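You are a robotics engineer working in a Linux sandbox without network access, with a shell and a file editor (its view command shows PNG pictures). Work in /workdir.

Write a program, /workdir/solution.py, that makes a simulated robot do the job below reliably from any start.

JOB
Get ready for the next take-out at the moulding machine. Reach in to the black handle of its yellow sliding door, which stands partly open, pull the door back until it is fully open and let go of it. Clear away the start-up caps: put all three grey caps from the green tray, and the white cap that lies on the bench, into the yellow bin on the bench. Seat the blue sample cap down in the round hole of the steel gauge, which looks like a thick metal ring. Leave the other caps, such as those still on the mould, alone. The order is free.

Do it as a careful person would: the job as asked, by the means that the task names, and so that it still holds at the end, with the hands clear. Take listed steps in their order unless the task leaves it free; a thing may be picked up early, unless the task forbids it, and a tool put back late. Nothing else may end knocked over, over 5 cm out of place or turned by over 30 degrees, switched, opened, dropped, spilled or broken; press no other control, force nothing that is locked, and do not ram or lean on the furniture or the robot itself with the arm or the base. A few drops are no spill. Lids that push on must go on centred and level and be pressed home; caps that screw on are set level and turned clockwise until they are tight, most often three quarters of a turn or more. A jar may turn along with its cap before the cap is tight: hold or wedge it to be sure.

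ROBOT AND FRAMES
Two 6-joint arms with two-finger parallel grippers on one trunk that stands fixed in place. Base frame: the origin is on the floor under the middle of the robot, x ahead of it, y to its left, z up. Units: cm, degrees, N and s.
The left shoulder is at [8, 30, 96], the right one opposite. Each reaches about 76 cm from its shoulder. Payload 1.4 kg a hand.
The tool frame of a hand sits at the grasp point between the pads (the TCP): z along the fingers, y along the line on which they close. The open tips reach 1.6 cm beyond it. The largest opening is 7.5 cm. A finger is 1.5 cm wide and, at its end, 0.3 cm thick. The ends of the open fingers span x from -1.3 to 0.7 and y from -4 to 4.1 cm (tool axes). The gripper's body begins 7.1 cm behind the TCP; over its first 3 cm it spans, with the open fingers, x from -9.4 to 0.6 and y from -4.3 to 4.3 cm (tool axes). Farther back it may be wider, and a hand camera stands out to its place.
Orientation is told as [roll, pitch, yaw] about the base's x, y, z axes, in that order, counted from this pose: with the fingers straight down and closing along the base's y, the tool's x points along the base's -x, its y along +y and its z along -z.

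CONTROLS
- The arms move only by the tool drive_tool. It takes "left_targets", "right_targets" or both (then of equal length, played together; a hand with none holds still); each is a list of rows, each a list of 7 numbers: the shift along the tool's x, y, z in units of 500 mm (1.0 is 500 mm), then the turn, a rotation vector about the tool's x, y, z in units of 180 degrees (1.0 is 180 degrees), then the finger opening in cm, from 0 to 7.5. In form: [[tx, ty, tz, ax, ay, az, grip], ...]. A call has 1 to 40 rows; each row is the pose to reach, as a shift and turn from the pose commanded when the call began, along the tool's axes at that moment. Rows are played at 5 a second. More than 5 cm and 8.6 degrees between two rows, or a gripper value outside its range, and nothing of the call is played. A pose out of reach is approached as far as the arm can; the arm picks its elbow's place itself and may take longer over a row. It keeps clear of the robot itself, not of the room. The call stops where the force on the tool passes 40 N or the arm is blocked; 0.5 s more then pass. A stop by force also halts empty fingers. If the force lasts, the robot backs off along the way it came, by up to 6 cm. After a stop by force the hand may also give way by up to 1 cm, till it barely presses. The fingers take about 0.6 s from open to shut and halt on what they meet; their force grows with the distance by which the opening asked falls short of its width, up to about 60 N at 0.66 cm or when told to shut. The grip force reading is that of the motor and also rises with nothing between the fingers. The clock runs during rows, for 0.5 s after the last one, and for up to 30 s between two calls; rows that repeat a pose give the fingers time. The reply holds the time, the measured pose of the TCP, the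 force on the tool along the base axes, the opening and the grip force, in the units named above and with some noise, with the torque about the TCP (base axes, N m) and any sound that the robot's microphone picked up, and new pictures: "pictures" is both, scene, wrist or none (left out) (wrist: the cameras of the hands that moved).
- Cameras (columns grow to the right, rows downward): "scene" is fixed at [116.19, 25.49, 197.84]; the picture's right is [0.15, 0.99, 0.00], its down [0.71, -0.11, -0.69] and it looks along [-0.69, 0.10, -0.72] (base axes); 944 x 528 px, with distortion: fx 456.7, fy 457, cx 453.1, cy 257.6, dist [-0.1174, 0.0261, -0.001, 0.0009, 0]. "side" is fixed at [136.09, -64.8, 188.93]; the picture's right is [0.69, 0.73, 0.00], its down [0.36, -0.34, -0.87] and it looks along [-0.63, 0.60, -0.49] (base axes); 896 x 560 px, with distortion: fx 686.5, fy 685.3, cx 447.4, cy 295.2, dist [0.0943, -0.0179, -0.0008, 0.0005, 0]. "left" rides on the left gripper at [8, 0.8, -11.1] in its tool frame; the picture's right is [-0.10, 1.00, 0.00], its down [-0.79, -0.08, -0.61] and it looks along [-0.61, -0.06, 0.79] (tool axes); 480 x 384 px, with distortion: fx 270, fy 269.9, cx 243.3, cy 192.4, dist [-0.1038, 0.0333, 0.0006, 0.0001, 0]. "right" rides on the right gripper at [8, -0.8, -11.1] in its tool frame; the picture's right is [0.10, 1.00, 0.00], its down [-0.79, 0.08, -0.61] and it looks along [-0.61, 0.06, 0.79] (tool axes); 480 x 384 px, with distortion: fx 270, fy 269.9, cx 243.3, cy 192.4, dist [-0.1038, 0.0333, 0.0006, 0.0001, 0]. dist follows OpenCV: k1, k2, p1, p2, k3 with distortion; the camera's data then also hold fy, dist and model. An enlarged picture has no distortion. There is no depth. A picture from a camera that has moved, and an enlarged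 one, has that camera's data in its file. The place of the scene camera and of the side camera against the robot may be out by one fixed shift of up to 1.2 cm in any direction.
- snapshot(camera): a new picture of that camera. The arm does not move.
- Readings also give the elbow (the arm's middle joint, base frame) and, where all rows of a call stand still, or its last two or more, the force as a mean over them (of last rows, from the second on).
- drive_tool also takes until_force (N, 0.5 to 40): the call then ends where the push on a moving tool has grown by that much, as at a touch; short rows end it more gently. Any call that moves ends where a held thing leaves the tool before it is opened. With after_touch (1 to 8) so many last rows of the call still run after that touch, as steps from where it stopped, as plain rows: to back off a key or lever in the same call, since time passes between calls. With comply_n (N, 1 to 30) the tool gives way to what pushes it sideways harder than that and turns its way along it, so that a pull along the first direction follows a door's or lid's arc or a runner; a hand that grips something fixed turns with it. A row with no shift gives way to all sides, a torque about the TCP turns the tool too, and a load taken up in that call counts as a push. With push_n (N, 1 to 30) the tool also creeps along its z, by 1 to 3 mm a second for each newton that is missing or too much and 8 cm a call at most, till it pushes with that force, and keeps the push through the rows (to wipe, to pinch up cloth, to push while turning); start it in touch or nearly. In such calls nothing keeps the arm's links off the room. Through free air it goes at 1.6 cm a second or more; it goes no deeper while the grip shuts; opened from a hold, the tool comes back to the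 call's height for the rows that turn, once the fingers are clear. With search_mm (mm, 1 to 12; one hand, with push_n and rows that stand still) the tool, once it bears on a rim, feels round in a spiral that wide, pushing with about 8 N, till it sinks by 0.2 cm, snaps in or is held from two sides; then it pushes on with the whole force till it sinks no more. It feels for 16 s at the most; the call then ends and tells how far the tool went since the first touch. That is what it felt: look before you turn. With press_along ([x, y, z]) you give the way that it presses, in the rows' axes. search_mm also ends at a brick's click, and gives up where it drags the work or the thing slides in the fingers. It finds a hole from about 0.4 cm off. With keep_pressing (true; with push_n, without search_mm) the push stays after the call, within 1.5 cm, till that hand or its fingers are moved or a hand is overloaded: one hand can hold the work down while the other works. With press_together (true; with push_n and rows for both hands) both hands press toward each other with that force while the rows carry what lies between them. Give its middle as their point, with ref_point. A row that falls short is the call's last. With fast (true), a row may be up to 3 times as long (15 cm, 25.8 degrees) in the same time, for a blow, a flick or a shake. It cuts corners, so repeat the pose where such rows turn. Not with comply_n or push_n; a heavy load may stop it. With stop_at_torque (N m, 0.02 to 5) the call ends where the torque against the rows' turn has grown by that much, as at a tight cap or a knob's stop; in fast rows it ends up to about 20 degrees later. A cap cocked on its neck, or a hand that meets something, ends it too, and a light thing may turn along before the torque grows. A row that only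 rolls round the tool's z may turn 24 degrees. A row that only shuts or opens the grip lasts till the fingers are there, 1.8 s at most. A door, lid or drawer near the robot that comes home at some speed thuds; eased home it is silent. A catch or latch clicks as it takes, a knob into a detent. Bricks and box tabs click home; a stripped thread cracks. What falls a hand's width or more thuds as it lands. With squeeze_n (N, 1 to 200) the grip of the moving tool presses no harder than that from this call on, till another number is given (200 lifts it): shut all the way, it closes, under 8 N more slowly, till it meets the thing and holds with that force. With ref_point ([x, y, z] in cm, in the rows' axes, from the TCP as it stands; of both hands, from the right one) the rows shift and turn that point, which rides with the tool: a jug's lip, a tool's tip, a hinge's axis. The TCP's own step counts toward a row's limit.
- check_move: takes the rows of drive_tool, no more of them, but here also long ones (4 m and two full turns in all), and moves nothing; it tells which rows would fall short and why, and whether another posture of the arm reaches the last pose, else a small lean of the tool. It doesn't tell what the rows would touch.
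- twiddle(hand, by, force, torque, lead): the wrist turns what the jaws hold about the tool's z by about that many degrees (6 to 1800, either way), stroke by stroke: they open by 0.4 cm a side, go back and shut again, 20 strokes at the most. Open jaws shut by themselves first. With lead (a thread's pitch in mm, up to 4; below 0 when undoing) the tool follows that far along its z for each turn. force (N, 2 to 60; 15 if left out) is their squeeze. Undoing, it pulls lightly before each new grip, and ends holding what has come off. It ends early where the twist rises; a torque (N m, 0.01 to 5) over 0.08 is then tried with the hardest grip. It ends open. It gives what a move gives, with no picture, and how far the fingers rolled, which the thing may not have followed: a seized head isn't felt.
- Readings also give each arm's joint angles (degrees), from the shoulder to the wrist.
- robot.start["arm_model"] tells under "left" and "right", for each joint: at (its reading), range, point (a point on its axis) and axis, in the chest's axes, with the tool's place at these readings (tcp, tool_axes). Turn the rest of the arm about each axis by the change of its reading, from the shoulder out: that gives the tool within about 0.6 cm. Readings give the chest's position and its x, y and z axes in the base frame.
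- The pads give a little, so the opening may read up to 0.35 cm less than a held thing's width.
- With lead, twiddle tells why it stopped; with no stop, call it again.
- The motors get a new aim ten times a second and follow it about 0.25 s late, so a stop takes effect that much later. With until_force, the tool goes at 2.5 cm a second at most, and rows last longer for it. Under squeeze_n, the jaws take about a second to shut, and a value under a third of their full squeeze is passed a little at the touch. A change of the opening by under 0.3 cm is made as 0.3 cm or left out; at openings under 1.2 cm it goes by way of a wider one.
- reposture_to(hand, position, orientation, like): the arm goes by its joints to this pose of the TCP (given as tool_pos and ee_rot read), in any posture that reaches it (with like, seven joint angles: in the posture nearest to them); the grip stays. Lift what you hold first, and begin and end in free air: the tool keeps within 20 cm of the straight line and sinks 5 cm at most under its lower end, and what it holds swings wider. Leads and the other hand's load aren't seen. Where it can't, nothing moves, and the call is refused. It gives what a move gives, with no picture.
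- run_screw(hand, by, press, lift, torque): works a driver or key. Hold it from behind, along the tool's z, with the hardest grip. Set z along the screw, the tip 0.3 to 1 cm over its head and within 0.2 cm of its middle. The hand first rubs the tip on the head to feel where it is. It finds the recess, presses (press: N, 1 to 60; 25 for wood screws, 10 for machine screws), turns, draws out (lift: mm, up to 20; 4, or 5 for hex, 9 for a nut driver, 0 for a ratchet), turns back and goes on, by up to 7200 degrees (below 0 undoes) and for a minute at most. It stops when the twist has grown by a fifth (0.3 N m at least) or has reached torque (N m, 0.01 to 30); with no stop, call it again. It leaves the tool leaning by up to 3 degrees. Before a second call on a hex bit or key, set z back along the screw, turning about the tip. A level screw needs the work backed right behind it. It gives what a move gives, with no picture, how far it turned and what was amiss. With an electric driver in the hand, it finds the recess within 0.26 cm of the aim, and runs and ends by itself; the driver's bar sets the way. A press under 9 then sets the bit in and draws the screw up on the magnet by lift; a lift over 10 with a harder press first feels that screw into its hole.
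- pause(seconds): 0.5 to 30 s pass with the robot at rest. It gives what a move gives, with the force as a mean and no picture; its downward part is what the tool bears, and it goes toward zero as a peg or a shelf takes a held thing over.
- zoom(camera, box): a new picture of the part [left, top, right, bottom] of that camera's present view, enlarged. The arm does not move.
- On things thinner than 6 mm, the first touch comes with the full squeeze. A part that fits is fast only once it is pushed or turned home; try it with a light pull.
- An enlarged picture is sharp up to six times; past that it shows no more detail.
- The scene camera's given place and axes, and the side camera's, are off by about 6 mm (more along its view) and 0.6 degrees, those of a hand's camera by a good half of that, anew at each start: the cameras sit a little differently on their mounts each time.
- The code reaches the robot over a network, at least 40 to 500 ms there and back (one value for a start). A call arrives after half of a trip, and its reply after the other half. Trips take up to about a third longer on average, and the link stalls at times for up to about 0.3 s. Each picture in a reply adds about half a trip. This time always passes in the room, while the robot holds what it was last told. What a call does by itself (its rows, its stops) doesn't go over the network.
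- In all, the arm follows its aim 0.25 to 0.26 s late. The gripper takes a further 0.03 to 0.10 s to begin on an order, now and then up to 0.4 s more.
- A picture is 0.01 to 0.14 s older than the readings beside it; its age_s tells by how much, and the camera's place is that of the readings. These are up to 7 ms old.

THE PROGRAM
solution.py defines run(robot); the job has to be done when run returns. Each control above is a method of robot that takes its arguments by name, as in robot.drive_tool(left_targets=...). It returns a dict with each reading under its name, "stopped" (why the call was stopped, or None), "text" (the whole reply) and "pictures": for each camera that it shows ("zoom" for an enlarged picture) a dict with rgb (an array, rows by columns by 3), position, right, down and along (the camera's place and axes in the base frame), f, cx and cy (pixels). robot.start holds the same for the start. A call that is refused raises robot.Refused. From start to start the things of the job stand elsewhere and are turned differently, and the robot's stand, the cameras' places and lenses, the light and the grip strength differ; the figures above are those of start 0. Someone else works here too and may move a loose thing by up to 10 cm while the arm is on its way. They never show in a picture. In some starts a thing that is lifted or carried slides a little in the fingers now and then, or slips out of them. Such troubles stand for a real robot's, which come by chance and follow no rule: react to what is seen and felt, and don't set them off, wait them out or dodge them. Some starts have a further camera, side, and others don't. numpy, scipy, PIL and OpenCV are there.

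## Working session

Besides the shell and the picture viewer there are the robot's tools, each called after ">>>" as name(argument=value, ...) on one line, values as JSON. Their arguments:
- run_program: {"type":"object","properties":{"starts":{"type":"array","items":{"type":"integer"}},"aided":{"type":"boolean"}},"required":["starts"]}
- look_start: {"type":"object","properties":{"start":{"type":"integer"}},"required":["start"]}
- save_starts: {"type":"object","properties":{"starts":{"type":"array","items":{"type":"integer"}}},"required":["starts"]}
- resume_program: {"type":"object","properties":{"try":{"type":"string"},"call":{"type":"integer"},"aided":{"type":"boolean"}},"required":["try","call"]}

Start 0 reads:
time: 0.0
left_tool_pos: [39.67, 30.15, 88.53]
left_ee_rot: [0.5, 0.0, -0.3]
left_wrist_force: [0.8, 0.2, 1.0]
left_wrist_torque: [0.05, 0.04, 0.02]
left_finger_gap: 7.5
left_finger_force: 0.0
left_joint angles: [0.0, 26.6, 0.0, 93.3, 60.0, 90.5, -0.3]
left_elbow: [19.8, 30.0, 119.61]
right_tool_pos: [39.8, -30.0, 88.43]
right_ee_rot: [-0.6, -0.2, 0.6]
right_wrist_force: [0.0, -0.4, 0.1]
right_wrist_torque: [0.0, 0.03, 0.01]
right_finger_gap: 7.5
right_finger_force: 0.1
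right_joint angles: [0.3, 26.8, 0.0, 93.3, 59.7, 90.6, -0.3]
right_elbow: [19.9, -29.9, 119.62]
chest position: [0.0, 0.01, 96.03]
chest axes: [[1.0, 0.0, 0.0], [0.0, 1.0, 0.0], [0.0, 0.0, 1.0]]
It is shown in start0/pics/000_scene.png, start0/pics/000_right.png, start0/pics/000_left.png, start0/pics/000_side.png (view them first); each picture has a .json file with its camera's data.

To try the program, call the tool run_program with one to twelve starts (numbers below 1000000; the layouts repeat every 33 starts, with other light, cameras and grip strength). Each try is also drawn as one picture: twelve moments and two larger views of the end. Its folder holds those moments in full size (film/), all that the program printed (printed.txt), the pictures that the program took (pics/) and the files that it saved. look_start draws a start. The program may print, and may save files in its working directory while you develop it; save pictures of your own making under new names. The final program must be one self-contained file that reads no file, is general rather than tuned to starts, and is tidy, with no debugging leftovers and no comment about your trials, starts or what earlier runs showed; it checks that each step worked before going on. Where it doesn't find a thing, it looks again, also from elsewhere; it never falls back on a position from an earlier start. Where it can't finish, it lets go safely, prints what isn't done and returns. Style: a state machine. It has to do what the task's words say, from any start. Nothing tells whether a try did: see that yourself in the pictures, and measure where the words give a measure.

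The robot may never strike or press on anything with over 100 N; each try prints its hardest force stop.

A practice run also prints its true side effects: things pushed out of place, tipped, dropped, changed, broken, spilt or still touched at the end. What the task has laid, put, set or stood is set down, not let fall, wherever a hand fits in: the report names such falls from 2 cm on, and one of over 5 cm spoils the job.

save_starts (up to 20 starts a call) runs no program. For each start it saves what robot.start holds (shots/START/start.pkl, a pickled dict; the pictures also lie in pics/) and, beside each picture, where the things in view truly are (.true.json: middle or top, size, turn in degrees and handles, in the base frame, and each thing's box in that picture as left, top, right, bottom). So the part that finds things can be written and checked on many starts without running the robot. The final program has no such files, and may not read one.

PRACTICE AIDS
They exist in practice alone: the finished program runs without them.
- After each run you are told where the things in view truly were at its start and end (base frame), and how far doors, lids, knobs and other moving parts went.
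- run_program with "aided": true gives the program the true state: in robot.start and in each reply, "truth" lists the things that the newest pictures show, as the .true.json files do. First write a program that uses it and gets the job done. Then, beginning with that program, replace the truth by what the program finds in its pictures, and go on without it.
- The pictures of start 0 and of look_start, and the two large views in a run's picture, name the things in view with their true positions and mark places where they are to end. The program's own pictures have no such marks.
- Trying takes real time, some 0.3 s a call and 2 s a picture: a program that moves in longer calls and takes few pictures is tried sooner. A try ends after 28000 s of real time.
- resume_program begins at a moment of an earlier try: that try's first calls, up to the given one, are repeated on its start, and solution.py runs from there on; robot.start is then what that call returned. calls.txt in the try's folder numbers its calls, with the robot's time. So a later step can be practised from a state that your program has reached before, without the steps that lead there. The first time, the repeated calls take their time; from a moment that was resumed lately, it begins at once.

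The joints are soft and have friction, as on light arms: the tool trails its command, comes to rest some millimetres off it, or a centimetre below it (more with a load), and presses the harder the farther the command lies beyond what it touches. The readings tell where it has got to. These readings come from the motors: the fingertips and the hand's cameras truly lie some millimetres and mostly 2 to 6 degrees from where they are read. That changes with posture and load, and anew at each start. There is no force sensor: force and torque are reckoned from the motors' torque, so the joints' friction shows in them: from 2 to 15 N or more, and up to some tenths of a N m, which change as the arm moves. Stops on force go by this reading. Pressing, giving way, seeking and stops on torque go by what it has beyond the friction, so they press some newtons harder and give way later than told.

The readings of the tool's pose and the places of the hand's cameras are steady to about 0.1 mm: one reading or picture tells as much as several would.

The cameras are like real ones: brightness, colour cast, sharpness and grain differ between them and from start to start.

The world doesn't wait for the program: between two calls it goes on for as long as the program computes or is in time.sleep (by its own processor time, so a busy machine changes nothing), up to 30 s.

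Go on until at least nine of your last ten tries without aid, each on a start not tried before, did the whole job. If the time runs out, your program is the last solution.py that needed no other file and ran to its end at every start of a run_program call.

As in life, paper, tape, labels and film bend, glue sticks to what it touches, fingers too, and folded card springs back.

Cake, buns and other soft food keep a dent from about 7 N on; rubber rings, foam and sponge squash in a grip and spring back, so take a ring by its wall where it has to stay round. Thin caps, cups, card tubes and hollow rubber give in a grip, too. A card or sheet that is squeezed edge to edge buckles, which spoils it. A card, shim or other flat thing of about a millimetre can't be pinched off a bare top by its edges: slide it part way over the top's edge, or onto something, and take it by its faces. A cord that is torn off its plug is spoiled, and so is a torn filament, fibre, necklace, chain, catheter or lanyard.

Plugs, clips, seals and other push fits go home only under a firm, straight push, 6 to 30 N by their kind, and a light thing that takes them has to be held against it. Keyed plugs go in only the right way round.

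```bash
cd /workdir; ls -laR . | head -50; cat start0/pics/*.json; nproc; free -g; python3 -V
```

```text
.:
total 16
drwxr-xr-x  4 agent agent 4096 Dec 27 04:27 .
drwxr-xr-x 22 root  root  4096 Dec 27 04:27 ..
drwxr-xr-x  2 agent agent 4096 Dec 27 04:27 pics
drwxr-xr-x  3 agent agent 4096 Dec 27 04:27 start0

./pics:
total 8
drwxr-xr-x 2 agent agent 4096 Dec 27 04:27 .
drwxr-xr-x 4 agent agent 4096 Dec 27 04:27 ..

./start0:
total 12
drwxr-xr-x 3 agent agent 4096 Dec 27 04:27 .
drwxr-xr-x 4 agent agent 4096 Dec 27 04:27 ..
drwxr-xr-x 2 agent agent 4096 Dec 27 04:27 pics

./start0/pics:
total 1908
drwxr-xr-x 2 agent agent   4096 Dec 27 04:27 .
drwxr-xr-x 3 agent agent   4096 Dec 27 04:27 ..
-rw-r--r-- 1 agent agent    272 Jan  1  1970 000_left.json
-rw-r--r-- 1 agent agent 259508 Jan  1  1970 000_left.png
-rw-r--r-- 1 agent agent    274 Jan  1  1970 000_right.json
-rw-r--r-- 1 agent agent 192653 Jan  1  1970 000_right.png
-rw-r--r-- 1 agent agent    272 Jan  1  1970 000_scene.json
-rw-r--r-- 1 agent agent 753568 Jan  1  1970 000_scene.png
-rw-r--r-- 1 agent agent    274 Jan  1  1970 000_side.json
-rw-r--r-- 1 agent agent 715674 Jan  1  1970 000_side.png
{"position": [31.61, 30.88, 99.71], "right": [0.101, 0.9948, 0.008], "down": [0.7857, -0.0847, 0.6128], "along": [0.6103, -0.0556, -0.7902], "f": 270.0, "cx": 243.3, "cy": 192.4, "fy": 269.9, "dist": [-0.1038, 0.0333, 0.0006, 0.0001, 0], "model": "radial", "age_s": 0.128}{"position": [31.73, -30.85, 99.51], "right": [-0.1087, 0.9941, -0.0104], "down": [0.7831, 0.092, 0.6151], "along": [0.6124, 0.0587, -0.7884], "f": 270.0, "cx": 243.3, "cy": 192.4, "fy": 269.9, "dist": [-0.1038, 0.0333, 0.0006, 0.0001, 0], "model": "radial", "age_s": 0.107}{"position": [116.19, 25.49, 197.84], "right": [0.1501, 0.9887, 0.0], "down": [0.7128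, -0.1082, -0.693], "along": [-0.6852, 0.104, -0.7209], "f": 456.7, "cx": 453.1, "cy": 257.6, "fy": 457.0, "dist": [-0.1174, 0.0261, -0.001, 0.0009, 0], "model": "radial", "age_s": 0.134}{"position": [136.09, -64.8, 188.93], "right": [0.6883, 0.7254, 0.0], "down": [0.3572, -0.339, -0.8703], "along": [-0.6313, 0.5991, -0.4925], "f": 686.5, "cx": 447.4, "cy": 295.2, "fy": 685.3, "dist": [0.0943, -0.0179, -0.0008, 0.0005, 0], "model": "radial", "age_s": 0.127}2
               total        used        free      shared  buff/cache   available
Mem:               3           0           3           0           0           3
Swap:              0           0           0
Python 3.13.15
```

View /workdir/start0/pics/000_scene.png

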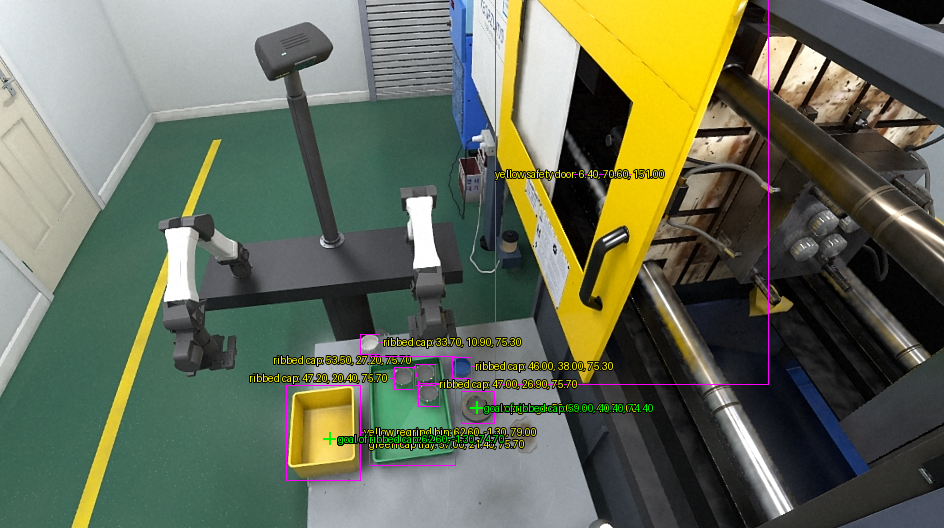

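View /workdir/start0/pics/000_side.png

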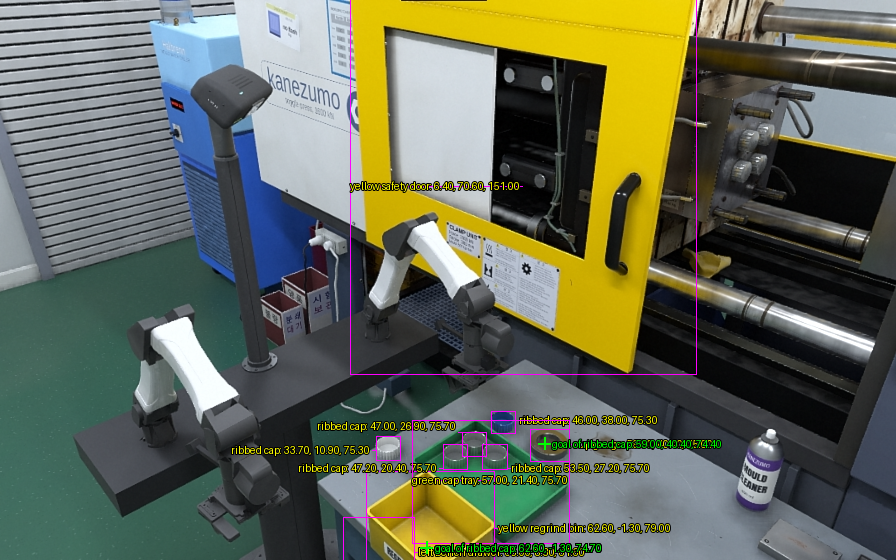

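View /workdir/start0/pics/000_left.png

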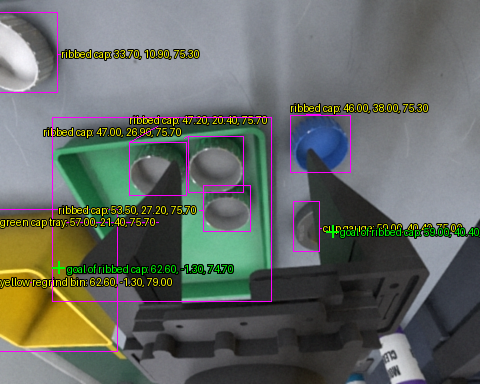

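View /workdir/start0/pics/000_right.png

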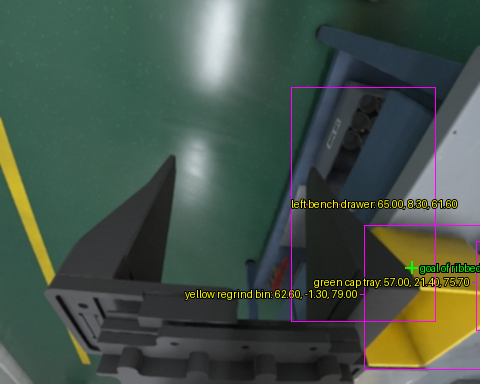

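>>> save_starts(starts=[0,1,2,3,4,5,6,7,8,9,10,11,12,13,14,15,16,17,18,19])

```text
shots/0: start.pkl, pics/000_scene.true.json, pics/000_right.true.json, pics/000_left.true.json, pics/000_side.true.json
shots/1: start.pkl, pics/000_scene.true.json, pics/000_right.true.json, pics/000_left.true.json, pics/000_side.true.json
shots/2: start.pkl, pics/000_scene.true.json, pics/000_right.true.json, pics/000_left.true.json, pics/000_side.true.json
shots/3: start.pkl, pics/000_scene.true.json, pics/000_right.true.json, pics/000_left.true.json, pics/000_side.true.json
shots/4: start.pkl, pics/000_scene.true.json, pics/000_right.true.json, pics/000_left.true.json, pics/000_side.true.json
shots/5: start.pkl, pics/000_scene.true.json, pics/000_right.true.json, pics/000_left.true.json, pics/000_side.true.json
shots/6: start.pkl, pics/000_scene.true.json, pics/000_right.true.json, pics/000_left.true.json, pics/000_side.true.json
shots/7: start.pkl, pics/000_scene.true.json, pics/000_right.true.json, pics/000_left.true.json, pics/000_side.true.json
shots/8: start.pkl, pics/000_scene.true.json, pics/000_right.true.json, pics/000_left.true.json, pics/000_side.true.json
shots/9: start.pkl, pics/000_scene.true.json, pics/000_right.true.json, pics/000_left.true.json, pics/000_side.true.json
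shots/10: start.pkl, pics/000_scene.true.json, pics/000_right.true.json, pics/000_left.true.json, pics/000_side.true.json
shots/11: start.pkl, pics/000_scene.true.json, pics/000_right.true.json, pics/000_left.true.json, pics/000_side.true.json
shots/12: start.pkl, pics/000_scene.true.json, pics/000_right.true.json, pics/000_left.true.json, pics/000_side.true.json
shots/13: start.pkl, pics/000_scene.true.json, pics/000_right.true.json, pics/000_left.true.json, pics/000_side.true.json
shots/14: start.pkl, pics/000_scene.true.json, pics/000_right.true.json, pics/000_left.true.json, pics/000_side.true.json
shots/15: start.pkl, pics/000_scene.true.json, pics/000_right.true.json, pics/000_left.true.json, pics/000_side.true.json
shots/16: start.pkl, pics/000_scene.true.json, pics/000_right.true.json, pics/000_left.true.json, pics/000_side.true.json
shots/17: start.pkl, pics/000_scene.true.json, pics/000_right.true.json, pics/000_left.true.json, pics/000_side.true.json
shots/18: start.pkl, pics/000_scene.true.json, pics/000_right.true.json, pics/000_left.true.json, pics/000_side.true.json
shots/19: start.pkl, pics/000_scene.true.json, pics/000_right.true.json, pics/000_left.true.json, pics/000_side.true.json
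```

```bash
cd /workdir; ls -R shots/0; for f in shots/0/pics/*.true.json; do echo $f; cat $f; echo; done; python3 -c "
import pickle
s=pickle.load(open('shots/0/start.pkl','rb'))
for k,v in s.items():
    if k=='pictures':
        for c,p in v.items(): print(c,{a:(b.shape if a=='rgb' else b) for a,b in p.items()})
    else: print(k,':',v)
"; pip list 2>/dev/null
```

```text
shots/0:
pics
start.pkl

shots/0/pics:
000_left.json
000_left.png
000_left.true.json
000_right.json
000_right.png
000_right.true.json
000_scene.json
000_scene.png
000_scene.true.json
000_side.json
000_side.png
000_side.true.json
shots/0/pics/000_left.true.json
{"time_s": 0.0, "things": [{"name": "yellow safety door", "centre": [6.4, 70.6, 151.0], "handles": [[54.2, 65.3, 122.2]], "moves": "slides", "axis": [-1.0, 0.0, 0.0], "now": 50.0, "shut_open": [0.0, 82.0]}, {"name": "ribbed cap", "centre": [47.0, 26.9, 75.7], "size": [5.8, 5.8, 2.6], "yaw": 0.0, "tilt": 0, "foot_top_z": [74.4, 77.0], "box": [188, 136, 243, 192]}, {"name": "yellow regrind bin", "centre": [62.6, -1.3, 79.0], "size": [20.0, 16.0, 10.0], "yaw": 0.0, "tilt": 0, "foot_top_z": [74.0, 84.0], "box": [-4, 209, 117, 351]}, {"name": "ribbed cap", "centre": [53.5, 27.2, 75.7], "size": [5.8, 5.8, 2.6], "yaw": 40.0, "tilt": 0, "foot_top_z": [74.4, 77.0], "box": [203, 185, 250, 231]}, {"name": "ribbed cap", "centre": [47.2, 20.4, 75.7], "size": [5.8, 5.8, 2.6], "yaw": 80.0, "tilt": 0, "foot_top_z": [74.4, 77.0], "box": [129, 142, 186, 195]}, {"name": "ribbed cap", "centre": [46.0, 38.0, 75.3], "size": [5.8, 5.8, 2.6], "yaw": 68.0, "tilt": 0, "foot_top_z": [74.0, 76.6], "box": [290, 115, 350, 172]}, {"name": "bore of the cup gauge", "top": [59.0, 40.4, 74.4], "size": [5.8, 5.8], "yaw": 0.0}, {"name": "ribbed cap", "centre": [33.7, 10.9, 75.3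], "size": [5.8, 5.8, 2.6], "yaw": 164.0, "tilt": 0, "foot_top_z": [74.0, 76.6], "box": [-2, 12, 57, 92]}, {"name": "green cap tray", "centre": [57.0, 21.4, 75.7], "size": [29.0, 21.0, 3.5], "yaw": 0.0, "tilt": 0, "foot_top_z": [74.0, 77.5], "box": [52, 117, 271, 301]}, {"name": "cup gauge", "centre": [59.0, 40.4, 75.0], "size": [9.2, 9.2, 2.0], "yaw": 0.0, "tilt": 0, "foot_top_z": [74.0, 76.0], "box": [293, 201, 319, 251]}, {"name": "left bench drawer", "centre": [65.0, 8.3, 61.6], "handles": [[65.0, -9.3, 64.0]], "moves": "slides", "axis": [0.0, -1.0, 0.0], "now": 0.0, "shut_open": [0.0, 36.0]}]}
shots/0/pics/000_right.true.json
{"time_s": 0.0, "things": [{"name": "yellow safety door", "centre": [6.4, 70.6, 151.0], "handles": [[54.2, 65.3, 122.2]], "moves": "slides", "axis": [-1.0, 0.0, 0.0], "now": 50.0, "shut_open": [0.0, 82.0]}, {"name": "ribbed cap", "centre": [47.0, 26.9, 75.7], "size": [5.8, 5.8, 2.6], "yaw": 0.0, "tilt": 0, "foot_top_z": [74.4, 77.0]}, {"name": "yellow regrind bin", "centre": [62.6, -1.3, 79.0], "size": [20.0, 16.0, 10.0], "yaw": 0.0, "tilt": 0, "foot_top_z": [74.0, 84.0], "box": [364, 225, 490, 369]}, {"name": "ribbed cap", "centre": [53.5, 27.2, 75.7], "size": [5.8, 5.8, 2.6], "yaw": 40.0, "tilt": 0, "foot_top_z": [74.4, 77.0]}, {"name": "ribbed cap", "centre": [47.2, 20.4, 75.7], "size": [5.8, 5.8, 2.6], "yaw": 80.0, "tilt": 0, "foot_top_z": [74.4, 77.0]}, {"name": "ribbed cap", "centre": [46.0, 38.0, 75.3], "size": [5.8, 5.8, 2.6], "yaw": 68.0, "tilt": 0, "foot_top_z": [74.0, 76.6]}, {"name": "bore of the cup gauge", "top": [59.0, 40.4, 74.4], "size": [5.8, 5.8], "yaw": 0.0}, {"name": "ribbed cap", "centre": [33.7, 10.9, 75.3], "size": [5.8, 5.8, 2.6], "yaw": 164.0, "tilt": 0, "foot_top_z": [74.0, 76.6]}, {"name": "green cap tray", "centre":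 [57.0, 21.4, 75.7], "size": [29.0, 21.0, 3.5], "yaw": 0.0, "tilt": 0, "foot_top_z": [74.0, 77.5], "box": [476, 241, 490, 330]}, {"name": "cup gauge", "centre": [59.0, 40.4, 75.0], "size": [9.2, 9.2, 2.0], "yaw": 0.0, "tilt": 0, "foot_top_z": [74.0, 76.0]}, {"name": "left bench drawer", "centre": [65.0, 8.3, 61.6], "handles": [[65.0, -9.3, 64.0]], "moves": "slides", "axis": [0.0, -1.0, 0.0], "now": 0.0, "shut_open": [0.0, 36.0], "box": [291, 87, 435, 321]}]}
shots/0/pics/000_scene.true.json
{"time_s": 0.0, "things": [{"name": "yellow safety door", "centre": [6.4, 70.6, 151.0], "handles": [[54.2, 65.3, 122.2]], "moves": "slides", "axis": [-1.0, 0.0, 0.0], "now": 50.0, "shut_open": [0.0, 82.0], "box": [495, -41, 768, 384]}, {"name": "ribbed cap", "centre": [47.0, 26.9, 75.7], "size": [5.8, 5.8, 2.6], "yaw": 0.0, "tilt": 0, "foot_top_z": [74.4, 77.0], "box": [415, 364, 435, 385]}, {"name": "yellow regrind bin", "centre": [62.6, -1.3, 79.0], "size": [20.0, 16.0, 10.0], "yaw": 0.0, "tilt": 0, "foot_top_z": [74.0, 84.0], "box": [286, 385, 360, 480]}, {"name": "ribbed cap", "centre": [53.5, 27.2, 75.7], "size": [5.8, 5.8, 2.6], "yaw": 40.0, "tilt": 0, "foot_top_z": [74.4, 77.0], "box": [418, 383, 439, 406]}, {"name": "ribbed cap", "centre": [47.2, 20.4, 75.7], "size": [5.8, 5.8, 2.6], "yaw": 80.0, "tilt": 0, "foot_top_z": [74.4, 77.0], "box": [394, 367, 413, 389]}, {"name": "ribbed cap", "centre": [46.0, 38.0, 75.3], "size": [5.8, 5.8, 2.6], "yaw": 68.0, "tilt": 0, "foot_top_z": [74.0, 76.6], "box": [452, 357, 471, 378]}, {"name": "bore of the cup gauge", "top": [59.0, 40.4, 74.4], "size": [5.8, 5.8], "yaw": 0.0}, {"name": "ribbed cap", "centre": [33.7, 10.9, 75.3], "size": [5.8, 5.8, 2.6], "yaw": 164.0, "tilt": 0, "foot_top_z": [74.0, 76.6], "box": [360, 334, 379, 354]}, {"name":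 "green cap tray", "centre": [57.0, 21.4, 75.7], "size": [29.0, 21.0, 3.5], "yaw": 0.0, "tilt": 0, "foot_top_z": [74.0, 77.5], "box": [369, 356, 455, 465]}, {"name": "cup gauge", "centre": [59.0, 40.4, 75.0], "size": [9.2, 9.2, 2.0], "yaw": 0.0, "tilt": 0, "foot_top_z": [74.0, 76.0], "box": [461, 391, 494, 423]}, {"name": "left bench drawer", "centre": [65.0, 8.3, 61.6], "handles": [[65.0, -9.3, 64.0]], "moves": "slides", "axis": [0.0, -1.0, 0.0], "now": 0.0, "shut_open": [0.0, 36.0]}]}
shots/0/pics/000_side.true.json
{"time_s": 0.0, "things": [{"name": "yellow safety door", "centre": [6.4, 70.6, 151.0], "handles": [[54.2, 65.3, 122.2]], "moves": "slides", "axis": [-1.0, 0.0, 0.0], "now": 50.0, "shut_open": [0.0, 82.0], "box": [350, -3, 696, 374]}, {"name": "ribbed cap", "centre": [47.0, 26.9, 75.7], "size": [5.8, 5.8, 2.6], "yaw": 0.0, "tilt": 0, "foot_top_z": [74.4, 77.0], "box": [462, 432, 486, 456]}, {"name": "yellow regrind bin", "centre": [62.6, -1.3, 79.0], "size": [20.0, 16.0, 10.0], "yaw": 0.0, "tilt": 0, "foot_top_z": [74.0, 84.0], "box": [366, 471, 494, 590]}, {"name": "ribbed cap", "centre": [53.5, 27.2, 75.7], "size": [5.8, 5.8, 2.6], "yaw": 40.0, "tilt": 0, "foot_top_z": [74.4, 77.0], "box": [482, 444, 507, 469]}, {"name": "ribbed cap", "centre": [47.2, 20.4, 75.7], "size": [5.8, 5.8, 2.6], "yaw": 80.0, "tilt": 0, "foot_top_z": [74.4, 77.0], "box": [443, 444, 467, 469]}, {"name": "ribbed cap", "centre": [46.0, 38.0, 75.3], "size": [5.8, 5.8, 2.6], "yaw": 68.0, "tilt": 0, "foot_top_z": [74.0, 76.6], "box": [491, 411, 515, 433]}, {"name": "bore of the cup gauge", "top": [59.0, 40.4, 74.4], "size": [5.8, 5.8], "yaw": 0.0}, {"name": "ribbed cap", "centre": [33.7, 10.9, 75.3], "size": [5.8, 5.8, 2.6], "yaw": 164.0, "tilt": 0, "foot_top_z": [74.0, 76.6], "box": [376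, 436, 400, 460]}, {"name": "green cap tray", "centre": [57.0, 21.4, 75.7], "size": [29.0, 21.0, 3.5], "yaw": 0.0, "tilt": 0, "foot_top_z": [74.0, 77.5], "box": [412, 420, 569, 543]}, {"name": "cup gauge", "centre": [59.0, 40.4, 75.0], "size": [9.2, 9.2, 2.0], "yaw": 0.0, "tilt": 0, "foot_top_z": [74.0, 76.0], "box": [530, 429, 569, 461]}, {"name": "left bench drawer", "centre": [65.0, 8.3, 61.6], "handles": [[65.0, -9.3, 64.0]], "moves": "slides", "axis": [0.0, -1.0, 0.0], "now": 0.0, "shut_open": [0.0, 36.0], "box": [343, 517, 414, 590]}]}
stopped : None
text : time: 0.0
left_tool_pos: [39.67, 30.15, 88.53]
left_ee_rot: [0.5, 0.0, -0.3]
left_wrist_force: [0.8, 0.2, 1.0]
left_wrist_torque: [0.05, 0.04, 0.02]
left_finger_gap: 7.5
left_finger_force: 0.0
left_joint angles: [0.0, 26.6, 0.0, 93.3, 60.0, 90.5, -0.3]
left_elbow: [19.8, 30.0, 119.61]
right_tool_pos: [39.8, -30.0, 88.43]
right_ee_rot: [-0.6, -0.2, 0.6]
right_wrist_force: [0.0, -0.4, 0.1]
right_wrist_torque: [0.0, 0.03, 0.01]
right_finger_gap: 7.5
right_finger_force: 0.1
right_joint angles: [0.3, 26.8, 0.0, 93.3, 59.7, 90.6, -0.3]
right_elbow: [19.9, -29.9, 119.62]
chest position: [0.0, 0.01, 96.03]
chest axes: [[1.0, 0.0, 0.0], [0.0, 1.0, 0.0], [0.0, 0.0, 1.0]]
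time : 0.0
left_tool_pos : [39.67, 30.15, 88.53]
left_ee_rot : [0.5, 0.0, -0.3]
left_wrist_force : [0.8, 0.2, 1.0]
left_wrist_torque : [0.05, 0.04, 0.02]
left_finger_gap : 7.5
left_finger_force : 0.0
left_joint angles : [0.0, 26.6, 0.0, 93.3, 60.0, 90.5, -0.3]
left_elbow : [19.8, 30.0, 119.61]
right_tool_pos : [39.8, -30.0, 88.43]
right_ee_rot : [-0.6, -0.2, 0.6]
right_wrist_force : [0.0, -0.4, 0.1]
right_wrist_torque : [0.0, 0.03, 0.01]
right_finger_gap : 7.5
right_finger_force : 0.1
right_joint angles : [0.3, 26.8, 0.0, 93.3, 59.7, 90.6, -0.3]
right_elbow : [19.9, -29.9, 119.62]
chest position : [0.0, 0.01, 96.03]
chest axes : [[1.0, 0.0, 0.0], [0.0, 1.0, 0.0], [0.0, 0.0, 1.0]]
scene {'position': array([116.19,  25.49, 197.84]), 'right': array([0.1501, 0.9887, 0.    ]), 'down': array([ 0.7128, -0.1082, -0.693 ]), 'along': array([-0.6852,  0.104 , -0.7209]), 'f': 456.7, 'cx': 453.1, 'cy': 257.6, 'fy': 457.0, 'dist': array([-0.1174,  0.0261, -0.001 ,  0.0009,  0.    ]), 'model': 'radial', 'age_s': 0.134, 'rgb': (528, 944, 3)}
right {'position': array([ 31.73, -30.85,  99.51]), 'right': array([-0.1087,  0.9941, -0.0104]), 'down': array([0.7831, 0.092 , 0.6151]), 'along': array([ 0.6124,  0.0587, -0.7884]), 'f': 270.0, 'cx': 243.3, 'cy': 192.4, 'fy': 269.9, 'dist': array([-1.038e-01,  3.330e-02,  6.000e-04,  1.000e-04,  0.000e+00]), 'model': 'radial', 'age_s': 0.107, 'rgb': (384, 480, 3)}
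left {'position': array([31.61, 30.88, 99.71]), 'right': array([0.101 , 0.9948, 0.008 ]), 'down': array([ 0.7857, -0.0847,  0.6128]), 'along': array([ 0.6103, -0.0556, -0.7902]), 'f': 270.0, 'cx': 243.3, 'cy': 192.4, 'fy': 269.9, 'dist': array([-1.038e-01,  3.330e-02,  6.000e-04,  1.000e-04,  0.000e+00]), 'model': 'radial', 'age_s': 0.128, 'rgb': (384, 480, 3)}
side {'position': array([136.09, -64.8 , 188.93]), 'right': array([0.6883, 0.7254, 0.    ]), 'down': array([ 0.3572, -0.339 , -0.8703]), 'along': array([-0.6313,  0.5991, -0.4925]), 'f': 686.5, 'cx': 447.4, 'cy': 295.2, 'fy': 685.3, 'dist': array([ 0.0943, -0.0179, -0.0008,  0.0005,  0.    ]), 'model': 'radial', 'age_s': 0.127, 'rgb': (560, 896, 3)}
arm_model : {'left': {'at': [0.0, 26.65, 0.0, 93.32, 60.01, 90.47, -0.27], 'range': [[-148.0, 173.0], [-88.0, 118.0], [0.0, 0.0], [2.0, 175.0], [-88.0, 88.0], [2.0, 178.0], [-118.0, 118.0]], 'point': [[6.0, 30.0, -4.09], [8.0, 30.0, 0.0], [8.0, 30.0, 0.0], [19.84, 30.0, 23.6], [44.06, 30.0, 16.56], [48.02, 30.0, 9.16], [44.07, 30.03, 5.63]], 'axis': [[0.0, 0.0, -1.0], [-0.0001, 1.0, 0.0], [0.0, 0.0, 0.0], [-0.0001, 1.0, 0.0], [-0.0001, 1.0, 0.0], [1.0, 0.0001, 0.0005], [-0.0005, -0.0082, 1.0]], 'slides': [False, False, False, False, False, False, False], 'tcp': [39.67, 30.16, -7.47], 'tool_axes': [[-1.0, 0.0047, -0.0004], [0.0047, 1.0, 0.0082], [0.0005, 0.0082, -1.0]]}, 'right': {'at': [0.3, 26.78, 0.0, 93.28, 59.72, 90.57, -0.27], 'range': [[-148.0, 173.0], [-88.0, 118.0], [0.0, 0.0], [2.0, 175.0], [-88.0, 88.0], [2.0, 178.0], [-118.0, 118.0]], 'point': [[6.0, -30.0, -4.09], [8.0, -29.99, 0.0], [8.0, -29.99, 0.0], [19.9, -29.92, 23.57], [44.11, -29.8, 16.49], [48.08, -29.78, 9.1], [44.15, -29.83, 5.56]], 'axis': [[0.0, 0.0, 1.0], [-0.0053, 1.0, 0.0], [0.0, 0.0, 0.0],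 [-0.0053, 1.0, 0.0], [-0.0053, 1.0, 0.0], [-1.0, -0.0053, -0.0038], [0.0038, -0.01, -0.9999]], 'slides': [False, False, False, False, False, False, False], 'tcp': [39.8, -30.01, -7.56], 'tool_axes': [[-0.9999, -0.0101, -0.0037], [-0.01, 0.9999, -0.01], [0.0038, -0.01, -0.9999]]}}
```

>>> save_starts(starts=[20,21,22,23,24,25,26,27,28,29,30,31,32])

```text
shots/20: start.pkl, pics/000_scene.true.json, pics/000_right.true.json, pics/000_left.true.json, pics/000_side.true.json
shots/21: start.pkl, pics/000_scene.true.json, pics/000_right.true.json, pics/000_left.true.json, pics/000_side.true.json
shots/22: start.pkl, pics/000_scene.true.json, pics/000_right.true.json, pics/000_left.true.json, pics/000_side.true.json
shots/23: start.pkl, pics/000_scene.true.json, pics/000_right.true.json, pics/000_left.true.json, pics/000_side.true.json
shots/24: start.pkl, pics/000_scene.true.json, pics/000_right.true.json, pics/000_left.true.json, pics/000_side.true.json
shots/25: start.pkl, pics/000_scene.true.json, pics/000_right.true.json, pics/000_left.true.json, pics/000_side.true.json
shots/26: start.pkl, pics/000_scene.true.json, pics/000_right.true.json, pics/000_left.true.json, pics/000_side.true.json
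shots/27: start.pkl, pics/000_scene.true.json, pics/000_right.true.json, pics/000_left.true.json, pics/000_side.true.json
shots/28: start.pkl, pics/000_scene.true.json, pics/000_right.true.json, pics/000_left.true.json, pics/000_side.true.json
shots/29: start.pkl, pics/000_scene.true.json, pics/000_right.true.json, pics/000_left.true.json, pics/000_side.true.json
shots/30: start.pkl, pics/000_scene.true.json, pics/000_right.true.json, pics/000_left.true.json, pics/000_side.true.json
shots/31: start.pkl, pics/000_scene.true.json, pics/000_right.true.json, pics/000_left.true.json, pics/000_side.true.json
shots/32: start.pkl, pics/000_scene.true.json, pics/000_right.true.json, pics/000_left.true.json, pics/000_side.true.json
```

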